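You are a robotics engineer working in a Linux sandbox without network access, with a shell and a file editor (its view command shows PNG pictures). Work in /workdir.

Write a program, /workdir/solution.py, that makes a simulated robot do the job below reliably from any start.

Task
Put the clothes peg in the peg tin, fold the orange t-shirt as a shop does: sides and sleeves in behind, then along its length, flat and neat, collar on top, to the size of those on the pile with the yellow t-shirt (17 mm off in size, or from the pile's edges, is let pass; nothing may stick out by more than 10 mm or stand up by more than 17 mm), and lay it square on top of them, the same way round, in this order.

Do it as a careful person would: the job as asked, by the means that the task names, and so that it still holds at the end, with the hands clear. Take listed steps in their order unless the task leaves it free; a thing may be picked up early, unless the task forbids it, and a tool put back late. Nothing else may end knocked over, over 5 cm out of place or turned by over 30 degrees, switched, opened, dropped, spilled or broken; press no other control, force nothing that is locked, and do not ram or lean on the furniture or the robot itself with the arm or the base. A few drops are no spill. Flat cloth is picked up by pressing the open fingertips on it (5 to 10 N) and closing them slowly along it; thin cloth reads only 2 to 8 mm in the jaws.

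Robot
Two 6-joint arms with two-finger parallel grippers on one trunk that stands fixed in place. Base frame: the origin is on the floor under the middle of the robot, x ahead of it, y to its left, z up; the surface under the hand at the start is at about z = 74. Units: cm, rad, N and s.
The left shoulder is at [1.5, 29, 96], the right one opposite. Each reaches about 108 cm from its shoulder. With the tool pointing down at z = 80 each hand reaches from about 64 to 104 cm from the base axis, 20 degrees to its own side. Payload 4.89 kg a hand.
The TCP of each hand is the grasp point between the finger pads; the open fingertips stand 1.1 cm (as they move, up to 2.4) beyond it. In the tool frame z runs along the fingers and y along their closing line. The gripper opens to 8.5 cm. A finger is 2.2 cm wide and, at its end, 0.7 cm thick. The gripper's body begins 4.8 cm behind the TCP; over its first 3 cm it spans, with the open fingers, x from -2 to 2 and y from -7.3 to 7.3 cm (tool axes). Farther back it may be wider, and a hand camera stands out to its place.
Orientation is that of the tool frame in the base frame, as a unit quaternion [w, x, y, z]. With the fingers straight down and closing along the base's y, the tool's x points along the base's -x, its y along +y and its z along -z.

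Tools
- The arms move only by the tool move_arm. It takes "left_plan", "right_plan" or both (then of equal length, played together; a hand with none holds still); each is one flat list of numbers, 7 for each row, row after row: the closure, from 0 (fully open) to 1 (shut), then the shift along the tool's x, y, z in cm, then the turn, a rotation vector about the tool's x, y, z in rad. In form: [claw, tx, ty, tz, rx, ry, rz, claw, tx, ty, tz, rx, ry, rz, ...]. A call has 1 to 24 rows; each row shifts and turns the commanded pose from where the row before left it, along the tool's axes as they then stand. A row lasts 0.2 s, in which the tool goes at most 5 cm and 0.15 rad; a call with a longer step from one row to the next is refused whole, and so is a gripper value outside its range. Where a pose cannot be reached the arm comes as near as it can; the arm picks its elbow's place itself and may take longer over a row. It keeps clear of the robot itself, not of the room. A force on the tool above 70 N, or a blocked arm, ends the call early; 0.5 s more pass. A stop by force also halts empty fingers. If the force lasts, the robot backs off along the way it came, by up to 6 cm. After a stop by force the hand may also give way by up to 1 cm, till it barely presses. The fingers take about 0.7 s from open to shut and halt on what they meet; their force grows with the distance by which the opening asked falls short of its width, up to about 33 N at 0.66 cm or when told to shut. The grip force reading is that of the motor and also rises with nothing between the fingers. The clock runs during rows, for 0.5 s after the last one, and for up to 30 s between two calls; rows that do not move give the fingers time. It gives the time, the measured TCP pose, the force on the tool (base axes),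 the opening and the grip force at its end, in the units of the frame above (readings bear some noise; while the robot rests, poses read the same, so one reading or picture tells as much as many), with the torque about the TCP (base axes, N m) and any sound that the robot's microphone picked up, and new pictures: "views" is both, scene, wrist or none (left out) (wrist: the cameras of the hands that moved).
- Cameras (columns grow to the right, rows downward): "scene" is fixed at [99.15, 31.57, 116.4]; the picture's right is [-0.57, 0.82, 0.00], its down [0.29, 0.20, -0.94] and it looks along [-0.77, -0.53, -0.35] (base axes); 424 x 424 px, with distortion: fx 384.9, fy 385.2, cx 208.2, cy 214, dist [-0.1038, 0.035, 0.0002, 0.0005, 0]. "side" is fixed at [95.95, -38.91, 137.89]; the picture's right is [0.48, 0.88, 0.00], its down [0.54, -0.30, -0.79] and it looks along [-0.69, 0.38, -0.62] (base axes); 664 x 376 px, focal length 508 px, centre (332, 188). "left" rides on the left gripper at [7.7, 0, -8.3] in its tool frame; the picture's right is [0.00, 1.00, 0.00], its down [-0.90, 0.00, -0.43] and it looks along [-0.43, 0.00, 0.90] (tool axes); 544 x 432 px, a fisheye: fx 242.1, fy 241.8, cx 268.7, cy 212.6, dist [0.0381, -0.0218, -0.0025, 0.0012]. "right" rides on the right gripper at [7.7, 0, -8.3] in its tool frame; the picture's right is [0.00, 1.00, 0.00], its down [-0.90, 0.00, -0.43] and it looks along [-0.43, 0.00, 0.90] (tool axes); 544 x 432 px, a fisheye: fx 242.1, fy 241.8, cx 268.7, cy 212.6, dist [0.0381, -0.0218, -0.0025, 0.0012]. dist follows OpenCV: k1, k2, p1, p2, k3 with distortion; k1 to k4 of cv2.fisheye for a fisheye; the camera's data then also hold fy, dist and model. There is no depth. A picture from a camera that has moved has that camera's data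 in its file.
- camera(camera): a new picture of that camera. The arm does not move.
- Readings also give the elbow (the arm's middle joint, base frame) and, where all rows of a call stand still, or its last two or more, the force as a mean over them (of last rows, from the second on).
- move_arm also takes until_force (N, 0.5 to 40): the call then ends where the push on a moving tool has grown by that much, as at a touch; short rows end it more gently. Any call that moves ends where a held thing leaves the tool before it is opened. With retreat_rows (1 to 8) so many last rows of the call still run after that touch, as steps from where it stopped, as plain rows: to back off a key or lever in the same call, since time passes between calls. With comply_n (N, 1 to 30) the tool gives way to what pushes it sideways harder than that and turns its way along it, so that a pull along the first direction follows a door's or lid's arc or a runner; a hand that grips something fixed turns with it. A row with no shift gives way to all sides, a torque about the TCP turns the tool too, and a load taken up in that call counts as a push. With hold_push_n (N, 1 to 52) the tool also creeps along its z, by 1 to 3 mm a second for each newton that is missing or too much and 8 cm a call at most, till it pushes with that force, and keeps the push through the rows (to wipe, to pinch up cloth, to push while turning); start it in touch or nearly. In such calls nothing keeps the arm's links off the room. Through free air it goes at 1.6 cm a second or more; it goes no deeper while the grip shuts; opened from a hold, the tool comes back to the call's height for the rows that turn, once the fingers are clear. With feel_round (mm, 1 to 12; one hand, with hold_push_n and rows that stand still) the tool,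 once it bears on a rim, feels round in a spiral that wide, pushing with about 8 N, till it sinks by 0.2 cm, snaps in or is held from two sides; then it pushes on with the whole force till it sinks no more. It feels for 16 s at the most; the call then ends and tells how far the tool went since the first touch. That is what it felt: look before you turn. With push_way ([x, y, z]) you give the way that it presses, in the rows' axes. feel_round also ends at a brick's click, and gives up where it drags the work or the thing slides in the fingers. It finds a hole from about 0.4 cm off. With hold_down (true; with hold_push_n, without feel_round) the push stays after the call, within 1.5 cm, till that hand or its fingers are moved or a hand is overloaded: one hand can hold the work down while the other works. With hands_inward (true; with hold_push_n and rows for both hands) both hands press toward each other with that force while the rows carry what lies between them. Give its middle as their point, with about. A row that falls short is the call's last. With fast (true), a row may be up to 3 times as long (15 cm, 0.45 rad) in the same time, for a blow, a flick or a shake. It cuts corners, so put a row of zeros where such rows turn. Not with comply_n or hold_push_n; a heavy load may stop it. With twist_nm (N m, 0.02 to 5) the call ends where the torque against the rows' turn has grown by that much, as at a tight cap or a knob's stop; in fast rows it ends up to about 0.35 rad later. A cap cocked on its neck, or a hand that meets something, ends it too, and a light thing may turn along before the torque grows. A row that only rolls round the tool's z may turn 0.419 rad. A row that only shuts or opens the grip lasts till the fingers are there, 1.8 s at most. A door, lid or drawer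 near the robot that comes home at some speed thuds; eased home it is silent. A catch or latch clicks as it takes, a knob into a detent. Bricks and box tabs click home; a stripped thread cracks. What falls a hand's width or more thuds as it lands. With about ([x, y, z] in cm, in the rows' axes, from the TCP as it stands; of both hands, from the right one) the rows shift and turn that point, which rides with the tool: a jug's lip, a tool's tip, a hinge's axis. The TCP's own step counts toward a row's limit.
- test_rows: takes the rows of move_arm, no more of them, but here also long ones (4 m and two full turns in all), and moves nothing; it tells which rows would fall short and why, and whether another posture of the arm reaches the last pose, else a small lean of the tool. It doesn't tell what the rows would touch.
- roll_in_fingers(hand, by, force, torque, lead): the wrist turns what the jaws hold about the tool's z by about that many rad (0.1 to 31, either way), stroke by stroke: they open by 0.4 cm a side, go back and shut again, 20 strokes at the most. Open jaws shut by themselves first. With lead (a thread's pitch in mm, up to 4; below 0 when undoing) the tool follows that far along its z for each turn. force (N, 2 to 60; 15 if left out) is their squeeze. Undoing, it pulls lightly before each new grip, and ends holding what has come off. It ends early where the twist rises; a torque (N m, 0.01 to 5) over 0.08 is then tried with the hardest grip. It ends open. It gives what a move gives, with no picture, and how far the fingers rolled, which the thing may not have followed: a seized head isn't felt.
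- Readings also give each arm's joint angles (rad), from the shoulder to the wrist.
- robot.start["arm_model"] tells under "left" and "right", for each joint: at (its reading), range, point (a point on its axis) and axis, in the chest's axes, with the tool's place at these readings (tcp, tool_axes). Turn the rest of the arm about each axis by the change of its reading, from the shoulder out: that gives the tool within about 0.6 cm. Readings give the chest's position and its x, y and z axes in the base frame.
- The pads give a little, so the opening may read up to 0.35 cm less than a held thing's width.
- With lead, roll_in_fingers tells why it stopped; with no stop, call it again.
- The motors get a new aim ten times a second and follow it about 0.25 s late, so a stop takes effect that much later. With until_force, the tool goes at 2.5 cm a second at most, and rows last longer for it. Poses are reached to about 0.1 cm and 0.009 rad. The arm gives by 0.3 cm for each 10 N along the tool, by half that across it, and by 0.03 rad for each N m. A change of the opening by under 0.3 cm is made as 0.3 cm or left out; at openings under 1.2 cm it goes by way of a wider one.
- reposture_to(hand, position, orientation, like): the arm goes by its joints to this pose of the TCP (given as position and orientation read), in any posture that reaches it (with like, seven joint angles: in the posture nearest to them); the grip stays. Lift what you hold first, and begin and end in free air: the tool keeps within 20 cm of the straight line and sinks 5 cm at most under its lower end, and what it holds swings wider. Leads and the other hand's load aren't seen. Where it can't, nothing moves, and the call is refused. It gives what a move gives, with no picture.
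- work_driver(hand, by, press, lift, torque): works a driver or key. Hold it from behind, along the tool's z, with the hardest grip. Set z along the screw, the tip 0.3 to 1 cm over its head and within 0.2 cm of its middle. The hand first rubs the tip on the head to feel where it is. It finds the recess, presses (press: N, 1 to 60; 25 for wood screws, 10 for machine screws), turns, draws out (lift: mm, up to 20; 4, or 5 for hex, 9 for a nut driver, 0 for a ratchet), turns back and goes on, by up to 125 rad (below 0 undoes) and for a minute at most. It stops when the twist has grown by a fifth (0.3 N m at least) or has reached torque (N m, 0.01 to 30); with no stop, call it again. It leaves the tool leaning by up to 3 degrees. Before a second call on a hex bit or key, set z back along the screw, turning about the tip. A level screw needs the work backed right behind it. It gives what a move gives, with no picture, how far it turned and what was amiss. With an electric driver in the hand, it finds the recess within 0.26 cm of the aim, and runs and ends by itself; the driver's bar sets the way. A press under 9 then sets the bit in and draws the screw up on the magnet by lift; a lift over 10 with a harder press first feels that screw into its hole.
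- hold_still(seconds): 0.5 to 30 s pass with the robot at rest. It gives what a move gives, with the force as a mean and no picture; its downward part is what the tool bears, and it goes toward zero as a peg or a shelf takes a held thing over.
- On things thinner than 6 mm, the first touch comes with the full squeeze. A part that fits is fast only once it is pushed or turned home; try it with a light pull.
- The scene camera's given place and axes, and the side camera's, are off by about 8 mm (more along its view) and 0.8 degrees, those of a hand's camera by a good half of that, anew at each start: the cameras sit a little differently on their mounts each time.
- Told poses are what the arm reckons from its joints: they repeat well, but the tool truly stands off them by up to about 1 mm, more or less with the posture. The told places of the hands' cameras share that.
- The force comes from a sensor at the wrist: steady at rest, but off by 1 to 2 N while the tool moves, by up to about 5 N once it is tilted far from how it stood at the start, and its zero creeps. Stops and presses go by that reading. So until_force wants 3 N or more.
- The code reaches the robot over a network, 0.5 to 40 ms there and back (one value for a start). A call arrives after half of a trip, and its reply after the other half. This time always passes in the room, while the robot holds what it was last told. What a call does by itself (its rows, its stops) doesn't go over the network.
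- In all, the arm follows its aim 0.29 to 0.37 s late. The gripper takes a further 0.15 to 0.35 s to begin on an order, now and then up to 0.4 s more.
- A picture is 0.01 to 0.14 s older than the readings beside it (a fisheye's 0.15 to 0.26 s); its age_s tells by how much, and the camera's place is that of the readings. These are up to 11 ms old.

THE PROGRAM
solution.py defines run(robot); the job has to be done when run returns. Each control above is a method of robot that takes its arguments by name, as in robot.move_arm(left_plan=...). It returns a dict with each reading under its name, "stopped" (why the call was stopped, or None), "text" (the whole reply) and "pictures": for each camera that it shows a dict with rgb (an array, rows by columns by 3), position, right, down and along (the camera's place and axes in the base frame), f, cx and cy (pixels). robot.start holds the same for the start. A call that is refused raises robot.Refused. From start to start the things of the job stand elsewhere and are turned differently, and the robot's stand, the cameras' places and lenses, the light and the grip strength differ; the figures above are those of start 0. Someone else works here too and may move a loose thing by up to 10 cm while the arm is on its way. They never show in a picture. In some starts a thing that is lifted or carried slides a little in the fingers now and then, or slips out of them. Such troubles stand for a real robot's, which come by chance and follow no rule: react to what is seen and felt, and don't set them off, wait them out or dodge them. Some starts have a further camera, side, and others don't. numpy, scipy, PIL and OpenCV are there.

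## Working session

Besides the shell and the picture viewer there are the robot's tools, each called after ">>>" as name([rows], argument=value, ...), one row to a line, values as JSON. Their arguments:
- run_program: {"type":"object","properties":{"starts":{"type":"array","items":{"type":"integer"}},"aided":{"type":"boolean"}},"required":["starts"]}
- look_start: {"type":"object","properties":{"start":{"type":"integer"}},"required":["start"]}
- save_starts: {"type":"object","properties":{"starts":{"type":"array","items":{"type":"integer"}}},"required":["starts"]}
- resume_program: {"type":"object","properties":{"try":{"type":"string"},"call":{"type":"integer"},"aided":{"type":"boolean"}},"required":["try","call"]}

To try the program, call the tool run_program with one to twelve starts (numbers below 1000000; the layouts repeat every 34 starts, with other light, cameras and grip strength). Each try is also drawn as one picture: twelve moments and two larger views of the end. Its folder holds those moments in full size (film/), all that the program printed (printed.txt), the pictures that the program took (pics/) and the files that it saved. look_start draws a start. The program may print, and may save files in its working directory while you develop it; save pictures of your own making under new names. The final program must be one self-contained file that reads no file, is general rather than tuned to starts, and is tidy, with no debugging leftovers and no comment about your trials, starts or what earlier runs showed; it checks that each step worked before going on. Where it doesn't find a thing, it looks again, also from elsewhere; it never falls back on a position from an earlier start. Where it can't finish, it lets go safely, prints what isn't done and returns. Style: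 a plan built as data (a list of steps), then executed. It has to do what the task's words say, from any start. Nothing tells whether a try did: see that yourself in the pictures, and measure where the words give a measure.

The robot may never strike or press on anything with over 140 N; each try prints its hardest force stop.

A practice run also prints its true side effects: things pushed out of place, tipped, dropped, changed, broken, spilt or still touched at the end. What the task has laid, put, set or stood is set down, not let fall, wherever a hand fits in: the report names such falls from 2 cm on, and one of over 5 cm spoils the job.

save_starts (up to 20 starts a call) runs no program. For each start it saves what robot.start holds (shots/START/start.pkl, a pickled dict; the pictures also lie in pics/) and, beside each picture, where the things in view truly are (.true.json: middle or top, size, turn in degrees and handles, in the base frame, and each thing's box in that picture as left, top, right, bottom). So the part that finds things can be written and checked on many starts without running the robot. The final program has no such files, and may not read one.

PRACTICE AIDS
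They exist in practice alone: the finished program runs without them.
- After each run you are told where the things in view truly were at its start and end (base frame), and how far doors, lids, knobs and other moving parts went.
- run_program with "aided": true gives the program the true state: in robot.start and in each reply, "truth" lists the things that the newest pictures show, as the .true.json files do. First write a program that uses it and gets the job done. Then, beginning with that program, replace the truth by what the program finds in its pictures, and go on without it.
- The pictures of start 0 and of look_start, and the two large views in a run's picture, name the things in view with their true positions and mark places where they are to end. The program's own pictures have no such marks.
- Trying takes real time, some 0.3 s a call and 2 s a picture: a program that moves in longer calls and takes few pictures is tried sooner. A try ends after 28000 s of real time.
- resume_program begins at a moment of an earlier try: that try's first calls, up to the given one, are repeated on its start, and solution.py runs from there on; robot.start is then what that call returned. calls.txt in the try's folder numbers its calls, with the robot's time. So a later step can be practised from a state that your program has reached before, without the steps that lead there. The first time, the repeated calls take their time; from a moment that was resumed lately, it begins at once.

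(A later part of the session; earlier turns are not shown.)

```bash
cd /workdir; cat src/a_arms.py src/b_pictures.py
```

```text
"""Puts the clothes peg in its tin, folds the orange t-shirt as a shop does and lays it on the pile.

Lengths are in cm and in the base frame; angles are in degrees unless said otherwise.
"""
import itertools
import re
from collections import namedtuple
from functools import partial

import cv2
import numpy as np
from scipy import ndimage, optimize
from scipy.spatial.transform import Rotation

TABLE = 74.0
UP = np.array([0.0, 0.0, 1.0])


class Trouble(Exception):
    """A step did not work out."""


class Missed(Trouble):
    """A step did not get hold of the cloth, which lies as it did."""


# ---------------------------------------------------------------- geometry

def norm(v):
    return np.linalg.norm(v, axis=-1)


def unit(v):
    return np.asarray(v, float) / (norm(v)[..., None] + 1e-12)


def heading(degrees):
    return np.array([np.cos(np.radians(degrees)), np.sin(np.radians(degrees))])


def bearing(v):
    return np.degrees(np.arctan2(v[1], v[0]))


def across(v):
    """The level vector turned a quarter to the left."""
    return np.array([-v[1], v[0]])


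def wrap(degrees):
    return (degrees + 180.0) % 360.0 - 180.0


def at(xy, z):
    return np.array([xy[0], xy[1], z], float)


def turned(rotvec):
    return Rotation.from_rotvec(rotvec).as_matrix()


def spaced(corners, step):
    """Points along a line through the corners, about a step apart."""
    corners = np.asarray(corners, float)
    return np.vstack([np.linspace(a, b, max(1, round(norm(b - a) / step)), endpoint=False)
                      for a, b in zip(corners, corners[1:])] + [corners[-1:]])


def mirrored(half):
    """The whole of an outline from its left half."""
    half = np.asarray(half, float)
    return np.vstack([half, half[::-1] * (1, -1)])


class Frame:
    """A place and a direction on the table; its coordinates run ahead and to the left."""

    def __init__(self, origin, angle):
        self.origin, self.angle = np.asarray(origin, float), wrap(angle)
        self.ahead = heading(angle)
        self.left = across(self.ahead)

    def world(self, local):
        return self.origin + np.asarray(local, float) @ [self.ahead, self.left]

    def local(self, xy):
        return (np.asarray(xy, float) - self.origin) @ np.transpose([self.ahead, self.left])

    def moved(self, ahead, left=0.0, turn=0.0):
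        return Frame(self.world((ahead, left)), self.angle + turn)


# ---------------------------------------------------------------- the arms

HANDS = ("left", "right")
SIDE = {"left": 1, "right": -1}
OTHER = {"left": "right", "right": "left"}
SHOULDER = {"left": np.array([6.0, 42.0, 96.0]), "right": np.array([6.0, -42.0, 96.0])}
UPPER_ARM, FOREARM, WRIST_OFFSET, WRIST_LINK, HAND_LENGTH = 42.5, 39.2, 13.4, 10.0, 24.2
FINGER_TIP = 2.4                          # how far the nearly shut fingertips stand beyond the TCP
CAMERA = np.array([7.7, 0.0, -10.7])      # from the fingertips, in the tool's axes
FULL_OPENING = 8.5
HELD = 0.1                                # the least opening that tells of something in the jaws
ROW_SHIFT, ROW_TURN, ROWS_PER_CALL = 4.8, 0.145, 24
SWINGS = np.array([swing for swing in itertools.product(range(-75, 76, 3), repeat=2) if np.hypot(*swing) < 76])
BALL_RADII = np.array([1.8, 1.5, 3.0, 4.0, 4.0, 4.0, *[4.2] * 9, 6.0, *[7.5] * 6])

# Spare reach, wrist roll, the wrist's distance from the nearer shoulder's axis, and balls that cover camera, hand and arm.
Posture = namedtuple("Posture", "spare roll room balls")


def yawed(axes, degrees):
    return turned(np.radians(degrees) * UP) @ axes


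def pointing_down(yaw):
    """Tool axes with the fingers down; at yaw 0 they close along y and the camera is on the robot's side."""
    return yawed(np.diag([-1.0, 1.0, -1.0]), yaw)


def swung(axes, swing):
    """The tool's axes with the fingers swung by a level vector of degrees, or by each of an array of them."""
    return turned(np.radians(swing) @ [(0, -1, 0), (1, 0, 0)]) @ axes


def leaned(axes, degrees, toward):
    return swung(axes, np.multiply.outer(degrees, toward))


def yaw_of(axes):
    """The yaw that the tool has once it is stood upright."""
    slant = norm(axes[:2, 2])
    upright = leaned(axes, -np.degrees(np.arctan2(slant, -axes[2, 2])), unit(axes[:2, 2]))
    return bearing(-upright[:2, 0])


def outward_of(hand, xy):
    return unit(xy[:2] - SHOULDER[hand][:2])


def posture(hand, tip, axes):
    """How the arm stands at a pose, or at each of an array of poses."""
    def between(a, b, shares):
        return [a + share * (b - a) for share in shares]

    wrist = tip - (HAND_LENGTH + FINGER_TIP) * axes[..., 2]
    spoke = wrist - SHOULDER[hand]
    pan = np.arctan2(spoke[..., 1], spoke[..., 0]) + SIDE[hand] * np.arcsin(np.minimum(1, WRIST_OFFSET / norm(spoke[..., :2])))
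    out = np.stack([np.cos(pan), np.sin(pan), 0 * pan], -1)
    inward = SIDE[hand] * np.cross(out, UP)
    link = unit(SIDE[hand] * np.cross(inward, axes[..., 2]))
    inner = wrist - WRIST_LINK * link
    forearm_end = inner - WRIST_OFFSET * inward
    chord = forearm_end - SHOULDER[hand]
    foot = np.minimum((UPPER_ARM ** 2 - FOREARM ** 2) / norm(chord) + norm(chord), 2 * UPPER_ARM)[..., None] / 2
    elbow = SHOULDER[hand] + foot * unit(chord) + np.sqrt(UPPER_ARM ** 2 - foot ** 2) * SIDE[hand] * np.cross(inward, unit(chord))
    balls = [tip + axes @ CAMERA, *between(tip, wrist, (0.11, 0.3, 0.45, 0.64, 0.83)), *between(wrist, inner, (0, 0.5, 1)),
             *between(inner, forearm_end, (0.5, 1)), *between(forearm_end, elbow, (0.2, 0.4, 0.6, 0.8, 1)),
             *between(elbow + WRIST_OFFSET * inward, SHOULDER[hand] + WRIST_OFFSET * inward, np.linspace(0, 1, 6))]
    roll = np.arctan2(-(link * axes[..., 1]).sum(-1), -(link * axes[..., 0]).sum(-1))
    room = np.min([norm((wrist - shoulder)[..., :2]) for shoulder in SHOULDER.values()], 0)
    return Posture(UPPER_ARM + FOREARM - norm(chord), np.degrees(roll), room, np.stack(balls, -2))


def gap(first, second):
    """The clear distance between two arms, given by their balls."""
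    return (norm(first[..., :, None, :] - second[..., None, :, :]) - BALL_RADII[:, None] - BALL_RADII).min((-1, -2))


def strain(hand, xy, closing=None):
    """About how many tens of degrees the hand has to lean to work at places; to pinch it leans only across its closing line."""
    spokes = xy - SHOULDER[hand][:2]
    gain = 6.0 if closing is None else 1.0 + 3.3 * np.abs(spokes @ across(closing)) / norm(spokes)
    cramp = np.maximum(0, 42 - norm(spokes)) / 6 + np.maximum(0, 40 - norm(xy - SHOULDER[OTHER[hand]][:2])) / 4
    return np.maximum(0, norm(spokes) - 88) / gain + cramp


def reachable(hand, tip, axes, stiff=None, give=3):
    """The pose with the tool leaned as little as it takes to keep the arm from stretching or cramping.

    It is loath to lean along a stiff direction. Where no lean will do, the tip stays short by up to give."""
    outward = outward_of(hand, tip)
    if stiff is None:
        tried = leaned(axes, sorted(range(74, -75, -2), key=abs), outward)
    else:
        tried = swung(axes, SWINGS[np.argsort(norm(SWINGS) ** 2 + 12 * (SWINGS @ stiff) ** 2)])
    for short in range(give + 1):
        place = tip - at(short * outward, 0)
        arm = posture(hand, place, tried)
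        fine = tried[(arm.spare >= 1.8) & (arm.room >= 33)]
        if len(fine):
            return place + UP * norm(fine[0][:2, 2]), fine[0]
    raise Trouble(f"the {hand} hand does not reach {np.round(tip)}")


class Arms:
    """Moves the fingertips of one or both hands through points of the base frame."""

    def __init__(self, robot):
        self.robot = robot
        self.reading = robot.start
        self.aim = {hand: self.measured(hand) for hand in HANDS}
        self.opening = {hand: self.width(hand) if self.width(hand) > 1.4 else 0.0 for hand in HANDS}

    def measured(self, hand):
        w, x, y, z = self.reading[hand + "_orientation"]
        axes = Rotation.from_quat([x, y, z, w]).as_matrix()
        return np.array(self.reading[hand + "_position"]) + FINGER_TIP * axes[:, 2], axes

    def tip(self, hand):
        return self.aim[hand][0]

    def axes(self, hand):
        return self.aim[hand][1]

    def width(self, hand):
        return self.reading[hand + "_gripper_width"]

    def holds(self, hand):
        return self.opening[hand] == 0 and self.width(hand) >= HELD

    def force(self, hand):
        return np.array(self.reading.get(hand + "_mean force", self.reading[hand + "_force"]))

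    def move(self, paths, step=ROW_SHIFT, rest=0, **options):
        """Plays, for each hand, a list of (tip, axes, opening); what is None or left out stays as it is."""
        states = {hand: [(*self.aim[hand], self.opening[hand])] for hand in paths}
        for points in zip(*paths.values()):
            legs = {}
            for hand, point in zip(paths, points):
                start = states[hand][-1]
                goal = [old if new is None else new for old, new in zip(start, (*point, None, None, None))]
                legs[hand] = (start, goal, Rotation.from_matrix(start[1].T @ goal[1]).as_rotvec())
            count = int(np.ceil(max(max((norm(b[0] - a[0]) + FINGER_TIP * norm(turn[:2])) / step, norm(turn) / ROW_TURN, 1)
                                    for a, b, turn in legs.values())))
            for hand, (a, b, turn) in legs.items():
                states[hand] += [(a[0] + s * (b[0] - a[0]), a[1] @ turned(s * turn), a[2] + s * (b[2] - a[2]))
                                 for s in np.arange(1, count + 1) / count]
        self.play({hand: chain + chain[-1:] * rest for hand, chain in states.items()}, **options)

    def play(self, states, patience=3, **options):
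        """Sends the states after the first as rows; where a call ends early for a harmless reason, the arms go on from there."""
        done = min(ROWS_PER_CALL, *(len(chain) - 1 for chain in states.values()))
        plans = {hand + "_plan": [float(v) for a, b in zip(chain, chain[1:done + 1]) for v in self.row(a, b)]
                 for hand, chain in states.items()}
        try:
            self.reading = self.robot.move_arm(**plans, **options)
        except self.robot.Refused as refusal:
            raise Trouble(f"a move was refused: {refusal}")
        stopped = self.reading["stopped"]
        early = re.search(r"(stopped in|out of reach).*?row (\d+)", self.reading["text"])
        if early:
            done, patience = min(done, int(early[2])), patience - 1
        for hand, chain in states.items():
            self.aim[hand], self.opening[hand] = self.measured(hand) if stopped or early else chain[done][:2], chain[done][2]
        if stopped and "until_force" in options:
            return
        nothing_lost = all(self.opening[hand] > 0 or self.holds(hand) for hand in states)
        if stopped and not ("left the tool" in stopped and nothing_lost):
            raise Trouble(f"a move ended early: {stopped}")
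        if patience < 0 or any(norm(self.tip(hand) - chain[done][0]) > 5 for hand, chain in states.items()):
            raise Trouble("the arms do not get where they should")
        later = {hand: chain[done + 1:] for hand, chain in states.items()}
        if any(later.values()):
            self.move(later, patience=patience, **options)

    @staticmethod
    def row(a, b):
        shift = (b[0] - FINGER_TIP * b[1][:, 2]) - (a[0] - FINGER_TIP * a[1][:, 2])
        closure = np.clip(1 - b[2] / FULL_OPENING, 0, 1)
        return [closure, *(a[1].T @ shift), *Rotation.from_matrix(a[1].T @ b[1]).as_rotvec()]

    def travel(self, goals, **options):
        """Takes hands through free air to (tip, axes, opening), rolling the way that their wrists allow."""
        paths = {}
        for hand, (tip, axes, *opening) in goals.items():
            here, there = self.aim[hand], (tip, axes)
            roll = posture(hand, *there).roll - posture(hand, *here).roll
            turn = wrap(yaw_of(axes) - yaw_of(here[1]))
            turn += 360 * round((roll - turn) / 360)
            middle = (here[0] + tip) / 2
            middle[2] = max(middle[2], min(max(here[0][2], tip[2]), TABLE + 17))
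            slant = (here[1][:2, 2] + axes[:2, 2]) / 2
            halfway = leaned(pointing_down(yaw_of(here[1]) + turn / 2), np.degrees(np.arcsin(norm(slant))), unit(slant))
            paths[hand] = [(*reachable(hand, middle, halfway), *opening), there]
        self.move(paths, **options)

    def picture(self, hand):
        return self.robot.camera(camera=hand)["pictures"][hand]


# ---------------------------------------------------------------- pictures

class Grid:
    """A square patch of the table as an image: rows run along x, columns along y."""

    def __init__(self, centre, radius, per_cm):
        self.origin = np.asarray(centre, float)[:2] - radius
        self.per_cm = per_cm
        self.size = int(2 * radius * per_cm) + 1
        self.places = self.xy(np.moveaxis(np.indices((self.size, self.size)), 0, -1))

    def xy(self, cells):
        return self.origin + np.asarray(cells, float) / self.per_cm

    def sample(self, image, xy, outside=0.0):
        cells = (np.reshape(xy, (-1, 2)) - self.origin).T * self.per_cm
        return ndimage.map_coordinates(image, cells, output=float, order=1, cval=outside).reshape(np.shape(xy)[:-1])

    def morphed(self, mask, operation, cm):
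        side = 2 * int(round(cm * self.per_cm)) + 1
        return cv2.morphologyEx(mask.astype(np.uint8), operation, cv2.getStructuringElement(cv2.MORPH_ELLIPSE, (side, side))) > 0

    def opened(self, mask, cm):
        return self.morphed(mask, cv2.MORPH_OPEN, cm)

    def closed(self, mask, cm):
        return self.morphed(mask, cv2.MORPH_CLOSE, cm)

    def grown(self, mask, cm):
        return self.morphed(mask, cv2.MORPH_DILATE, cm)

    def usual(self, image, cm):
        """The median of what lies within so many cm."""
        coarse = ndimage.median_filter(image[::self.per_cm, ::self.per_cm], 2 * int(cm) + 1)
        return cv2.resize(coarse, image.shape)

    def depth(self, mask):
        """The distance to the mask's outline, above zero inside it."""
        return (ndimage.distance_transform_edt(mask) - ndimage.distance_transform_edt(~mask) + 0.5 - mask) / self.per_cm

    def area(self, mask):
        return mask.sum() / self.per_cm ** 2

    def blobs(self, mask, least):
        """The connected parts of at least so many square cm, with their holes filled."""
        labels, _ = ndimage.label(mask)
        sizes = np.bincount(labels.ravel())[1:]
        return [ndimage.binary_fill_holes(labels == i + 1) for i in np.flatnonzero(sizes >= least * self.per_cm ** 2)]

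    def outline(self, mask):
        """The mask's outline, anticlockwise."""
        contours, _ = cv2.findContours(mask.astype(np.uint8), cv2.RETR_EXTERNAL, cv2.CHAIN_APPROX_NONE)
        return self.xy(max(contours, key=len)[:, 0, ::-1])


class View:
    """A picture of a hand camera, with the error of its mount (shift and turn, in its own axes) taken out."""

    def __init__(self, picture, mount, opening=FULL_OPENING):
        self.picture, self.opening = picture, opening
        told = np.array([picture["right"], picture["down"], picture["along"]], float).T
        self.position = np.array(picture["position"]) + told @ mount[:3]
        self.axes = told @ turned(mount[3:])

    def plan(self, grid, z):
        """The picture as seen from straight above on the level z, and where neither lens rim nor gripper hides it."""
        p, k = self.picture, self.picture["dist"]
        x, y, depth = np.moveaxis((np.insert(grid.places, 2, z, 2) - self.position) @ self.axes, -1, 0)
        radius = np.hypot(x, y) + 1e-9
        angle = np.minimum(np.arctan2(radius, depth), 1.5)
        scale = angle * np.polyval([k[3], k[2], k[1], k[0], 1.0], angle ** 2) / radius
        right, down = np.float32(p["f"] * x * scale), np.float32(p["fy"] * y * scale)
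        image = cv2.remap(p["rgb"], right + np.float32(p["cx"]), down + np.float32(p["cy"]), cv2.INTER_LINEAR)
        aside = np.abs(right)
        fingers = (down > 26) & (aside > 8.6 * self.opening if self.opening > 2 else (aside < 65) | (down > 45 + 0.55 * aside))
        return image, (np.hypot(right, down) < 262) & (down > 2 - p["cy"]) & (down < 135) & ~fingers

    def onto(self, points, z):
        """Where the rays through points meet the level z."""
        rays = points - self.position
        return self.position[:2] + rays[..., :2] * (z - self.position[2]) / rays[..., 2:]


def grain_matches(grid, first, second):
    """Spots of the table's grain in two plans: where each shows them, and how sharply in each direction."""
    (a, a_valid), (b, b_valid) = first, second
    half, search = int(3.5 * grid.per_cm), int(2.2 * grid.per_cm)
    rim = half + search
    usable = ndimage.minimum_filter(a_valid & b_valid, 2 * half + 1)
    for r, c in itertools.product(range(rim, grid.size - rim, half), repeat=2):
        if not usable[r, c]:
            continue
        score = cv2.matchTemplate(b[r - rim:r + rim + 1, c - rim:c + rim + 1],
                                  a[r - half:r + half + 1, c - half:c + half + 1], cv2.TM_CCOEFF_NORMED)
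        i, j = np.unravel_index(score.argmax(), score.shape)
        if score[i, j] < 0.55 or min(i, j) == 0 or max(i, j) == 2 * search:
            continue
        s = score[i - 1:i + 2, j - 1:j + 2].astype(float)
        twist = (s[0, 2] + s[2, 0] - s[0, 0] - s[2, 2]) / 4
        bend = np.array([[2 * s[1, 1] - s[0, 1] - s[2, 1], twist], [twist, 2 * s[1, 1] - s[1, 0] - s[1, 2]]])
        if np.linalg.eigvalsh(bend)[0] > 0.002:
            fine = np.linalg.solve(bend, [s[2, 1] - s[0, 1], s[1, 2] - s[1, 0]]) / 2
            yield grid.xy((r, c)), grid.xy(fine + (r + i - search, c + j - search)), np.linalg.cholesky(bend).T


def calibrated_mounts(pictures, centre):
    """The errors of both hand cameras' mounts that make their (hand, picture) of the table agree."""
    grid = Grid(centre, 38, 4)
    views, plans = [View(picture, np.zeros(6)) for _, picture in pictures], []
    for view in views:
        image, valid = view.plan(grid, TABLE)
        grey = np.log(image.astype(np.float32).mean(2) + 8)
        detail = cv2.GaussianBlur(grey, (0, 0), 0.8) - cv2.GaussianBlur(grey, (0, 0), 4)
        steep = norm(grid.places - view.position[:2]) < 1.1 * (view.position[2] - TABLE)
        plans.append((np.clip(detail, -0.05, 0.05), valid & steep))
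    pairs = []
    for pair in itertools.combinations(range(len(views)), 2):
        found = [np.array(part) for part in zip(*grain_matches(grid, plans[pair[0]], plans[pair[1]]))]
        if found:
            rays = [(np.insert(xy, 2, TABLE, 1) - views[k].position) @ views[k].axes for k, xy in zip(pair, found)]
            pairs.append((pair, rays, found[2]))

    def misfit(values):
        mounts = dict(zip(HANDS, values.reshape(2, 6)))
        trial = [View(picture, mounts[hand]) for hand, picture in pictures]
        parts = [0.02 * values / np.tile([0.5, 0.5, 0.5, 0.01, 0.01, 0.01], 2)]
        for pair, rays, weight in pairs:
            a, b = (trial[k].onto(trial[k].position + ray @ trial[k].axes.T, TABLE) for k, ray in zip(pair, rays))
            parts.append(np.einsum("nij,nj->ni", weight, a - b).ravel())
        return np.concatenate(parts)

    values = np.zeros(12)
    for scale in (0.2, 0.06, 0.02):
        values = optimize.least_squares(misfit, values, loss="cauchy", f_scale=scale, x_scale="jac", max_nfev=25).x
    return dict(zip(HANDS, values.reshape(2, 6)))


def tints(image):
    """Redness, yellowness and brightness, on a logarithmic scale."""
    red, green, blue = np.moveaxis(np.log(cv2.GaussianBlur(image.astype(np.float32), (0, 0), 0.7) + 6), -1, 0)
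    return np.stack([red - green, green - blue, green], -1)


class Colours:
    """How the colours of a view's plan differ from those of the bare table, whose front edge is given."""

    def __init__(self, view, edge, grid, z):
        wide = Grid(view.position, 32, 1)
        image, valid = view.plan(wide, TABLE)
        tint = tints(image)[valid & (edge.local(wide.places)[..., 0] > 1)]
        wood = tint[(np.abs(tint[:, :2] - (0.13, 0.33)) < (0.23, 0.33)).all(1) & (tint[:, 2] > 3.8)]
        image, self.valid = view.plan(grid, z)
        reference = np.median(wood, 0) if len(wood) > 50 else (0.15, 0.3, 5.0)
        self.red, self.yellow, self.light = np.moveaxis(tints(image) - reference, -1, 0)
        self.orange = np.minimum(self.red - 0.5 * self.yellow, self.red + 0.05)
        self.on_table = edge.local(grid.places)[..., 0] > 0.3
        self.view, self.edge, self.grid, self.z = view, edge, grid, z

    def cloth(self):
        """All that is orange, even where glare pales it; its blurred rim counts from half of the strength nearby."""
        faint = self.valid & (self.orange > np.where(self.on_table, 0.065, 0.2))
        nearby = ndimage.maximum_filter(self.orange, int(1.6 * self.grid.per_cm))
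        rim = self.grid.grown(self.grid.opened(~faint, 0.6), 0.5)
        return self.grid.opened(faint & ~(rim & (self.orange < 0.45 * nearby)), 0.2)

    def yellow_cloth(self):
        """All that is yellow, with what glare pales next to it."""
        strong = self.grid.opened(self.valid & (self.yellow > 0.38) & (self.orange < -0.1), 0.3)
        nearby = ndimage.maximum_filter(self.yellow, int(1.6 * self.grid.per_cm))
        faint = self.valid & (self.yellow > np.clip(0.5 * nearby, 0.17, 0.38)) & (self.orange < -0.05)
        return self.grid.opened(faint & self.grid.grown(strong, 5), 0.2)

    def green(self):
        return self.valid & (self.red < -0.33) & (self.yellow > -0.45) & (self.yellow > 0.6 * self.red)

    def white_or_blue(self):
        return self.valid & (self.red < 0.08) & (self.yellow < -0.08)

    def bare(self):
        return (self.red > -0.22) & (self.yellow < 0.42) & (self.light > -1.35) & (self.orange < 0.17)

    def plain(self):
        """What has the table's colour and does not stand out from its surroundings."""
        layers = ((self.red, 0.1), (self.yellow, 0.13), (self.light, 0.45))
        return np.all([np.abs(layer - self.grid.usual(layer, 5)) < most for layer, most in layers], 0) & self.bare()


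def height_map(views, grid, levels):
    """For each place, the level at which two views of the cloth's weave agree best."""
    def blurred(image, cm):
        return cv2.GaussianBlur(image, (0, 0), cm * grid.per_cm)

    def weave(view, z):
        grey = np.log(view.plan(grid, z)[0].astype(np.float32).mean(2) + 8)
        detail = blurred(grey, 0.08) - blurred(grey, 0.5)
        return detail / np.sqrt(blurred(detail ** 2, 0.5) + 1e-5)

    return levels[np.argmax([blurred(weave(views[0], z) * weave(views[1], z), 0.9) for z in levels], 0)]
```

```bash
cd /workdir; cat src/c_finding.py src/d_handling.py
```

```text
# ---------------------------------------------------------------- finding things

# The flat shirt: ahead from the middle of its neck toward the hem, and to the left.
SHIRT_LENGTH, BODY_HALF = 42.6, 16.0
NECK_POINT, SHOULDER_POINT, CUFF_TOP, CUFF_BOTTOM, ARMPIT = np.array(
    [(-1.6, 5.5), (2.7, 13.5), (8.5, 23.0), (16.3, 20.0), (15.8, 15.7)])
SHIRT_OUTLINE = mirrored([(0, 0), NECK_POINT, SHOULDER_POINT, CUFF_TOP, CUFF_BOTTOM, ARMPIT, (SHIRT_LENGTH, BODY_HALF)])
# A folded shirt: ahead from its middle toward the collar, and to the left, in halves of its length and width.
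FOLDED_OUTLINE = mirrored([(0.88, 0), (0.91, 0.35), (1.0, 0.57), (0.87, 0.68), (0.8, 1.0), (-0.9, 0.95), (-0.98, 0.85), (-1.0, 0)])

TIN_SIDE = 11.0

# The pile's length and width are those of its top face, without its rounded rim.
Pile = namedtuple("Pile", "frame length width top")
PILE_RIM = 0.6


def half_size(pile):
    return np.array([pile.length, pile.width]) / 2 + PILE_RIM


class Shape:
    """The orange shirt's silhouette on the table."""

    def __init__(self, colours, mask):
        self.grid, self.table_edge, self.mask = colours.grid, colours.edge, mask
        self.depths = self.grid.depth(mask)
        self.outline = self.grid.outline(mask)
        self.centre = self.grid.places[mask].mean(0)
        self.face_up = self.grid.area(self.grid.opened(mask & colours.white_or_blue(), 0.3)) > 4

    def on_table(self, frame, model):
        """Those of the points given in a frame at which the cloth would not hang over the table's edge."""
        return model[self.table_edge.local(frame.world(model))[:, 0] > 1.5]

    def depth(self, xy):
        return self.grid.sample(self.depths, xy, -10.0)

    def edge(self, start, direction):
        """The last of the cloth along a ray."""
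        points = start + np.arange(0, 30, 0.1)[:, None] * direction
        inside = np.flatnonzero(self.depth(points) > 0)
        if not len(inside):
            raise Trouble("the shirt does not lie where it should")
        return points[inside[-1]]

    def fitted(self, frame, model):
        """The frame, moved so that points given in it lie on the outline, and how far inside each then is."""
        def misfit(change):
            return self.depth(frame.moved(*change).world(model))

        change = np.zeros(3)
        for scale in (2.0, 0.4):
            change = optimize.least_squares(misfit, change, loss="cauchy", f_scale=scale, x_scale=(1, 1, 3)).x
        return frame.moved(*change), misfit(change)


def find_shirt(colours, near):
    """The orange thing nearest to a place, or None."""
    grid = colours.grid
    blobs = [blob for blob in grid.blobs(colours.cloth(), 70) if np.percentile(colours.orange[blob], 80) > 0.15]
    if not blobs:
        return None
    return Shape(colours, min(blobs, key=lambda blob: np.percentile(norm(grid.places[blob] - near), 20)))


def find_edge(views, shirt):
    """The table's front edge: a frame on it whose ahead points into the table."""
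    grid = Grid(shirt - (18, 0), 36, 4)
    steps = []
    for view in views:
        image, valid = view.plan(grid, TABLE)
        step = ndimage.gaussian_filter(tints(image) * (3, 2, 1), (1.2, 2, 0), order=(1, 0, 0))
        steps.append(np.where(ndimage.minimum_filter(valid, 7), np.minimum(norm(step), 0.06), np.nan))
    steps = np.ma.masked_invalid(steps)
    agreed = steps.sum(0).filled(0) / np.maximum(steps.count(0), 4)
    line = spaced([(0, -30), (0, 30)], 0.5)
    frames = [Frame(shirt, angle).moved(-back) for angle in np.arange(-12, 12.1, 1) for back in np.arange(10, 50, 0.25)]
    strengths = np.percentile(grid.sample(agreed, np.array([frame.world(line) for frame in frames])), 30, axis=1)
    backs = np.array([frame.local(shirt)[0] for frame in frames])
    nearest = backs[strengths > 0.62 * strengths.max()].min()
    return frames[np.argmax(strengths * (backs < nearest + 2.5))]


def find_tin(colours):
    """A frame on the middle of the green tin, along one of its sides, or None."""
    for blob in colours.grid.blobs(colours.green(), 25):
        middle, sides, angle = cv2.minAreaRect(np.float32(colours.grid.places[blob]))
        if 8.5 < min(sides) and max(sides) < 18:
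            return Frame(middle, angle)
    return None


def find_peg(plans, near):
    """A frame on the peg, ahead along it, or None: a short bar, yellower than the table, with plain table on three sides."""
    grid = plans[0].grid
    tans, others = [], []
    for colours in plans:
        shirt = grid.grown(grid.opened(colours.cloth(), 1.3), 0.5)
        other = ~(colours.on_table & colours.bare()) & ~shirt
        tan = np.clip(colours.yellow - grid.usual(colours.yellow, 4.5), 0, 0.2)
        tans.append(np.where(colours.valid, tan * ~shirt * (np.abs(colours.orange) < 0.2) * (colours.light > -1.5), np.nan))
        others.append(np.where(colours.valid, np.where(other, 0.2, tan * ~shirt), np.nan))
    tan, other = (np.float32(np.ma.masked_invalid(layers).mean(0).filled(unseen)) for layers, unseen in ((tans, 0), (others, 0.2)))
    likely = np.exp(-(norm(grid.places - near) / 30) ** 2)
    patch = Grid((0, 0), 8, grid.per_cm)

    def mean(image, part):
        return cv2.filter2D(image, -1, np.float32(part / part.sum()))

    best, peg = 0.0, None
    for angle in range(-90, 90, 5):
        along, aside = np.moveaxis(Frame((0, 0), angle).local(patch.places), -1, 0)
        round_it = [(np.abs(along) < 4) & (np.abs(way * aside - 2.4) < 0.9) for way in (1, -1)]
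        round_it += [(np.abs(way * along - 6) < 1.5) & (np.abs(aside) < 1) for way in (1, -1)]
        second = np.sort([mean(other, part) for part in round_it], 0)[2]
        contrast = mean(tan, (np.abs(along) < 3.8) & (np.abs(aside) < 0.9)) - 1.5 * second
        score = contrast * likely * (contrast > 0.07)
        if score.max() > best:
            best, peg = score.max(), Frame(grid.places[np.unravel_index(score.argmax(), score.shape)], angle)
    return peg


def find_pile(plans, known=None):
    """The yellow shirt on its pile, ahead toward its collar, or None; a known pile gives its size and height."""
    sights, guess = [], None
    for colours in plans:
        grid = colours.grid
        mask = max(grid.blobs(grid.closed(colours.yellow_cloth(), 1.2), 40), key=np.sum, default=None)
        if mask is None:
            continue
        hidden = grid.grown(~colours.valid | grid.opened(colours.cloth(), 1.8), 0.8)
        outline = grid.outline(mask)[::3]
        sights.append((colours.view, np.insert(outline[grid.sample(hidden, outline, 1) < 0.5], 2, colours.z, 1)))
        if guess is None or grid.area(mask) > guess[0]:
            guess = grid.area(mask), grid.places[mask].mean(0)
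    if sum(len(points) for _, points in sights) < 40:
        return None
    model = Grid((0, 0), 20, 10)
    usual, firmness = np.array([21.8, 17.9, TABLE + 3.9] if known is None else known[1:]), np.array([3, 3, 12])
    inside = np.zeros((model.size, model.size), np.uint8)
    cv2.fillPoly(inside, [np.int32(np.round((FOLDED_OUTLINE * usual[:2] / 2 - model.origin) * model.per_cm))[:, ::-1]], 1)
    depths = model.depth(inside > 0)

    def misfit(values):
        points = np.vstack([view.onto(seen, values[5] - 0.8) for view, seen in sights])
        local = Frame(values[:2], values[2]).local(points) * usual[:2] / values[3:5]
        return np.append(model.sample(depths, local, -8.0), (values[3:] - usual) * (firmness if known is None else 30))

    starts = [(*guess[1], angle) for angle in range(0, 360, 45)]
    if known is not None:
        starts = [(*known.frame.origin, known.frame.angle), (*guess[1], known.frame.angle)]
    fit = min((optimize.least_squares(misfit, (*start, *usual), loss="soft_l1", f_scale=0.2, x_scale=(1, 1, 5, 1, 1, 1))
               for start in starts), key=lambda fit: fit.cost)
    if np.median(np.abs(fit.fun)) > 0.4:
        return None
    return Pile(Frame(fit.x[:2], fit.x[2]), *np.clip(fit.x[3:], usual - 0.5, usual + 0.5))


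def has_corners(shape, hem, slack):
    return shape.depth(hem.world([(0, BODY_HALF), (0, -BODY_HALF)])).min() > -slack


def find_hem(shape):
    """A frame on the middle of the hem, ahead out of the shirt, or None: a straight end between two square corners."""
    model = spaced([(-10, BODY_HALF), (0, BODY_HALF), (0, -BODY_HALF), (-10, -BODY_HALF)], 1.0)
    corners = cv2.approxPolyDP(np.float32(shape.outline), 1.2, True)[:, 0]
    best, hem = 0.55, None
    for a, b in zip(corners, np.roll(corners, -1, 0)):
        if norm(b - a) > 12:
            side = Frame((a + b) / 2, bearing(b - a) - 90)
            spare = abs(BODY_HALF - norm(b - a) / 2)
            for shift in (0, spare, -spare):
                frame, misfit = shape.fitted(side.moved(0, shift), model)
                close = np.exp(-(misfit / 2.0) ** 2)
                score = min(close[:8].mean(), close[-8:].mean()) * close[8:-8].mean()
                if score > best and has_corners(shape, frame, 2.0):
                    best, hem = score, frame
    return hem


def find_flat_shirt(shape):
    """The frame of the shirt if it lies open from hem to neck, else None."""
    hem = find_hem(shape)
    if hem is None:
        return None
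    body = spaced([(22, BODY_HALF), (SHIRT_LENGTH, BODY_HALF), (SHIRT_LENGTH, -BODY_HALF), (22, -BODY_HALF)], 2.0)
    neck = spaced(mirrored([(0, 0), NECK_POINT, (NECK_POINT + SHOULDER_POINT) / 2])[[2, 1, 0, 4, 3]], 0.7)
    frame = hem.moved(-SHIRT_LENGTH)
    frame, misfit = shape.fitted(frame, shape.on_table(frame, np.vstack([body, neck])))
    has_shoulders = (shape.depth(frame.world(shape.on_table(frame, spaced([(5, 11), (5, -11)], 2)))) > 0).all()
    fits = np.percentile(np.abs(misfit), 85) < 1.6
    return frame if fits and has_shoulders and has_corners(shape, frame.moved(SHIRT_LENGTH), 3.0) else None


def straightened(shape, frame, stations):
    """The frame, moved onto the middle line of a folded shirt, whose sides are taken at stations along it."""
    for _ in range(2):
        middles = [np.mean([frame.local(shape.edge(frame.world((s, 0)), way * frame.left))[1] for way in (1, -1)])
                   for s in stations]
        slope, offset = np.polyfit(stations, middles, 1)
        frame = frame.moved(0, offset, np.degrees(np.arctan(slope)))
    return frame


def half_widths(shape, frame, stations, ways=(1, -1)):
    """How far the cloth reaches to the left (1) and to the right (-1) at stations along a frame."""
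    return np.array([[way * frame.local(shape.edge(frame.world((s, 0)), way * frame.left))[1] for way in ways]
                     for s in stations])


# ---------------------------------------------------------------- handling cloth

# One fingertip stands on the cloth at the anchor; the other comes from outward of it and sweeps the cloth's end up to it.
# Of the poses in which the hand can do so, those nearer to a yaw and to a swing of the fingers are preferred.
Bite = namedtuple("Bite", "anchor outward yaw swing", defaults=[(0, 0)])


def ways_to_bite(hand, bite):
    """Efforts, tool axes and balls of the easiest poses in reach whose fingertips are level and close about along outward."""
    leans, efforts, axes = np.arange(-40, 41, 4), [], []
    for swerve, flip in itertools.product(range(-40, 41, 8), (90, -90)):
        yaw = bearing(bite.outward) + flip
        efforts.extend((leans - heading(yaw) @ bite.swing) ** 2 / 20 + swerve ** 2 / 10 + 0.1 * abs(wrap(yaw - bite.yaw)))
        axes.extend(leaned(pointing_down(yaw + swerve), leans, heading(yaw + swerve)))
    efforts, axes = np.array(efforts), np.array(axes)
    arm = posture(hand, at(bite.anchor + 1.5 * bite.outward, TABLE + 3.5), axes)
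    ways = np.flatnonzero((arm.spare >= 1.6) & (np.abs(arm.roll) < 155) & (arm.room > 31))
    if not len(ways):
        raise Trouble(f"the {hand} hand cannot pinch at {np.round(bite.anchor)}")
    ways = ways[np.argsort(efforts[ways])[:200]]
    return efforts[ways], axes[ways], arm.balls[ways]


def easiest_axes(bites):
    """For each hand, the tool axes for its bite; two hands keep clear of each other."""
    efforts, axes, balls = zip(*(ways_to_bite(hand, bite) for hand, bite in bites.items()))
    chosen = [0]
    if len(bites) == 2:
        both = np.where([gap(left, balls[1]) > 1.8 for left in balls[0]], efforts[0][:, None] + efforts[1], np.inf)
        if np.isinf(both.min()):
            raise Trouble("the hands are in each other's way")
        chosen = np.unravel_index(both.argmin(), both.shape)
    return {hand: ways[index] for hand, ways, index in zip(bites, axes, chosen)}


def sweep_up(arms, bites, axes, opening, thickness, push):
    """Presses the open fingertips on the cloth and closes them along it."""
    spots, sweeps = {}, {}
    for hand, bite in bites.items():
        closing, pointing = axes[hand][:2, 1], axes[hand][:2, 2]
        sweeps[hand] = closing * np.sign(closing @ bite.outward)
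        spots[hand] = at(bite.anchor + sweeps[hand] * opening / 2 + unit(pointing) * min(0.8, 3 * norm(pointing)),
                         TABLE + thickness + 1.1 * norm(pointing))
    arms.travel({hand: (*reachable(hand, spots[hand] + 7 * UP, axes[hand]), opening) for hand in bites})
    arms.move({hand: [(spots[hand] + 3.5 * UP, axes[hand])] for hand in bites}, rest=1)
    unloaded = {hand: arms.force(hand)[2] for hand in bites}
    arms.move({hand: [(spots[hand] - 0.1 * UP,)] for hand in bites}, step=0.5, until_force=6)
    for _ in range(16):
        felt = {hand: arms.force(hand)[2] - unloaded[hand] for hand in bites}
        if all(abs(force - push) < 1.8 for force in felt.values()):
            break
        arms.move({hand: [(arms.tip(hand) + UP * (-0.25 if force < 1 else min((force - push) / 28, 0.5)),)]
                   for hand, force in felt.items()}, rest=1)
    rise = 0.02 * opening + 0.006 * opening ** 2   # the fingertips reach farther as they close
    widths = [*np.linspace(opening, 1.3, max(2, round(opening / 0.8)))[1:], 0.0]
    arms.move({hand: [(arms.tip(hand) + (1 - width / opening) * at(-sweeps[hand] * (opening - 0.3) / 2, rise), None, width)
                      for width in widths] for hand in bites}, rest=3)


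def pinch(arms, bites, opening, thickness=0.2):
    """Takes the cloth; a hand that closes on nothing tries once more, wider and firmer."""
    axes = easiest_axes(bites)
    sweep_up(arms, bites, axes, opening, thickness, 4.5)
    again = {hand: bite._replace(anchor=bite.anchor - 0.5 * bite.outward) for hand, bite in bites.items() if not arms.holds(hand)}
    if again:
        let_go(arms, dict.fromkeys(again, (0, 0)))
        sweep_up(arms, again, axes, opening + 1.2, thickness, 6.5)
    if not all(map(arms.holds, bites)):
        let_go(arms, {hand: 1.5 * bite.outward for hand, bite in bites.items()})
        raise Missed("the fingers did not get the cloth")


def check_held(arms, hands):
    for hand in hands:
        if not arms.holds(hand):
            raise Trouble(f"the cloth has slipped from the {hand} hand")


def let_go(arms, brushes, opening=2.6, rise=0.0):
    """Opens the fingers and takes them away, first by a level brush that lays the pinched end of the cloth down."""
    starts = {hand: arms.tip(hand) + UP * abs(arms.axes(hand)[2, 1]) * opening / 2 for hand in brushes}
    arms.move({hand: [(starts[hand], None, opening)] for hand in brushes})
    arms.move({hand: [reachable(hand, starts[hand] + at(brush, z - norm(arms.axes(hand)[:2, 2])), arms.axes(hand))
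                      for z in (rise, 7)] for hand, brush in brushes.items()}, step=3)


def bar_poses(frame, z, half, grips, clear=2.2, **leeway):
    """The poses of both hands at the ends of a level bar, from their axes in its frame; they point inward as far as the arms need."""
    for inward in range(0, 37, 3):
        poses = [reachable(hand, at(frame.world((0, SIDE[hand] * half)), z),
                           leaned(yawed(grips[hand], frame.angle), inward, -SIDE[hand] * frame.left), **leeway)
                 for hand in HANDS]
        if gap(*(posture(hand, *pose).balls for hand, pose in zip(HANDS, poses))) > clear:
            return poses
    raise Trouble("the hands are in each other's way")


class Span:
    """Both hands as they hold the cloth: the two ends of a level bar, which is moved by a frame on its middle.

    On a rigid bar the hands keep their slant along it, so that they do not skew what hangs from them."""

    def __init__(self, arms, rigid=False):
        left, right = (arms.tip(hand)[:2] for hand in HANDS)
        self.arms, self.z, self.rigid = arms, arms.tip("left")[2], rigid
        self.frame = Frame((left + right) / 2, bearing(left - right) - 90)
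        self.half = norm(left - right) / 2
        self.grips = {hand: yawed(arms.axes(hand) if rigid else pointing_down(yaw_of(arms.axes(hand))), -self.frame.angle)
                      for hand in HANDS}

    def move(self, stations, **options):
        """Goes through a list of (frame, height), turning by small steps."""
        path = []
        for frame, z in stations:
            turn = wrap(frame.angle - self.frame.angle)
            for share in np.linspace(0, 1, int(abs(turn) / 15) + 2)[1:]:
                between = Frame(self.frame.origin + share * (frame.origin - self.frame.origin), self.frame.angle + share * turn)
                path.append(bar_poses(between, self.z + share * (z - self.z), self.half, self.grips,
                                      stiff=between.left if self.rigid else None))
            self.frame, self.z = frame, z
        self.arms.move(dict(zip(HANDS, zip(*path))), **options)
        check_held(self.arms, HANDS)

    def tauten(self, most, pull=1.2):
        """Takes the hands apart till the cloth between them pulls, or to a half spacing of most."""
        def tension():
            self.move([(self.frame, self.z)], rest=2)
            return (self.arms.force("right") - self.arms.force("left"))[:2] @ self.frame.left / 2

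        slack = tension()
        while self.half < most:
            self.half += 0.3
            if tension() - slack > pull:
                break
```

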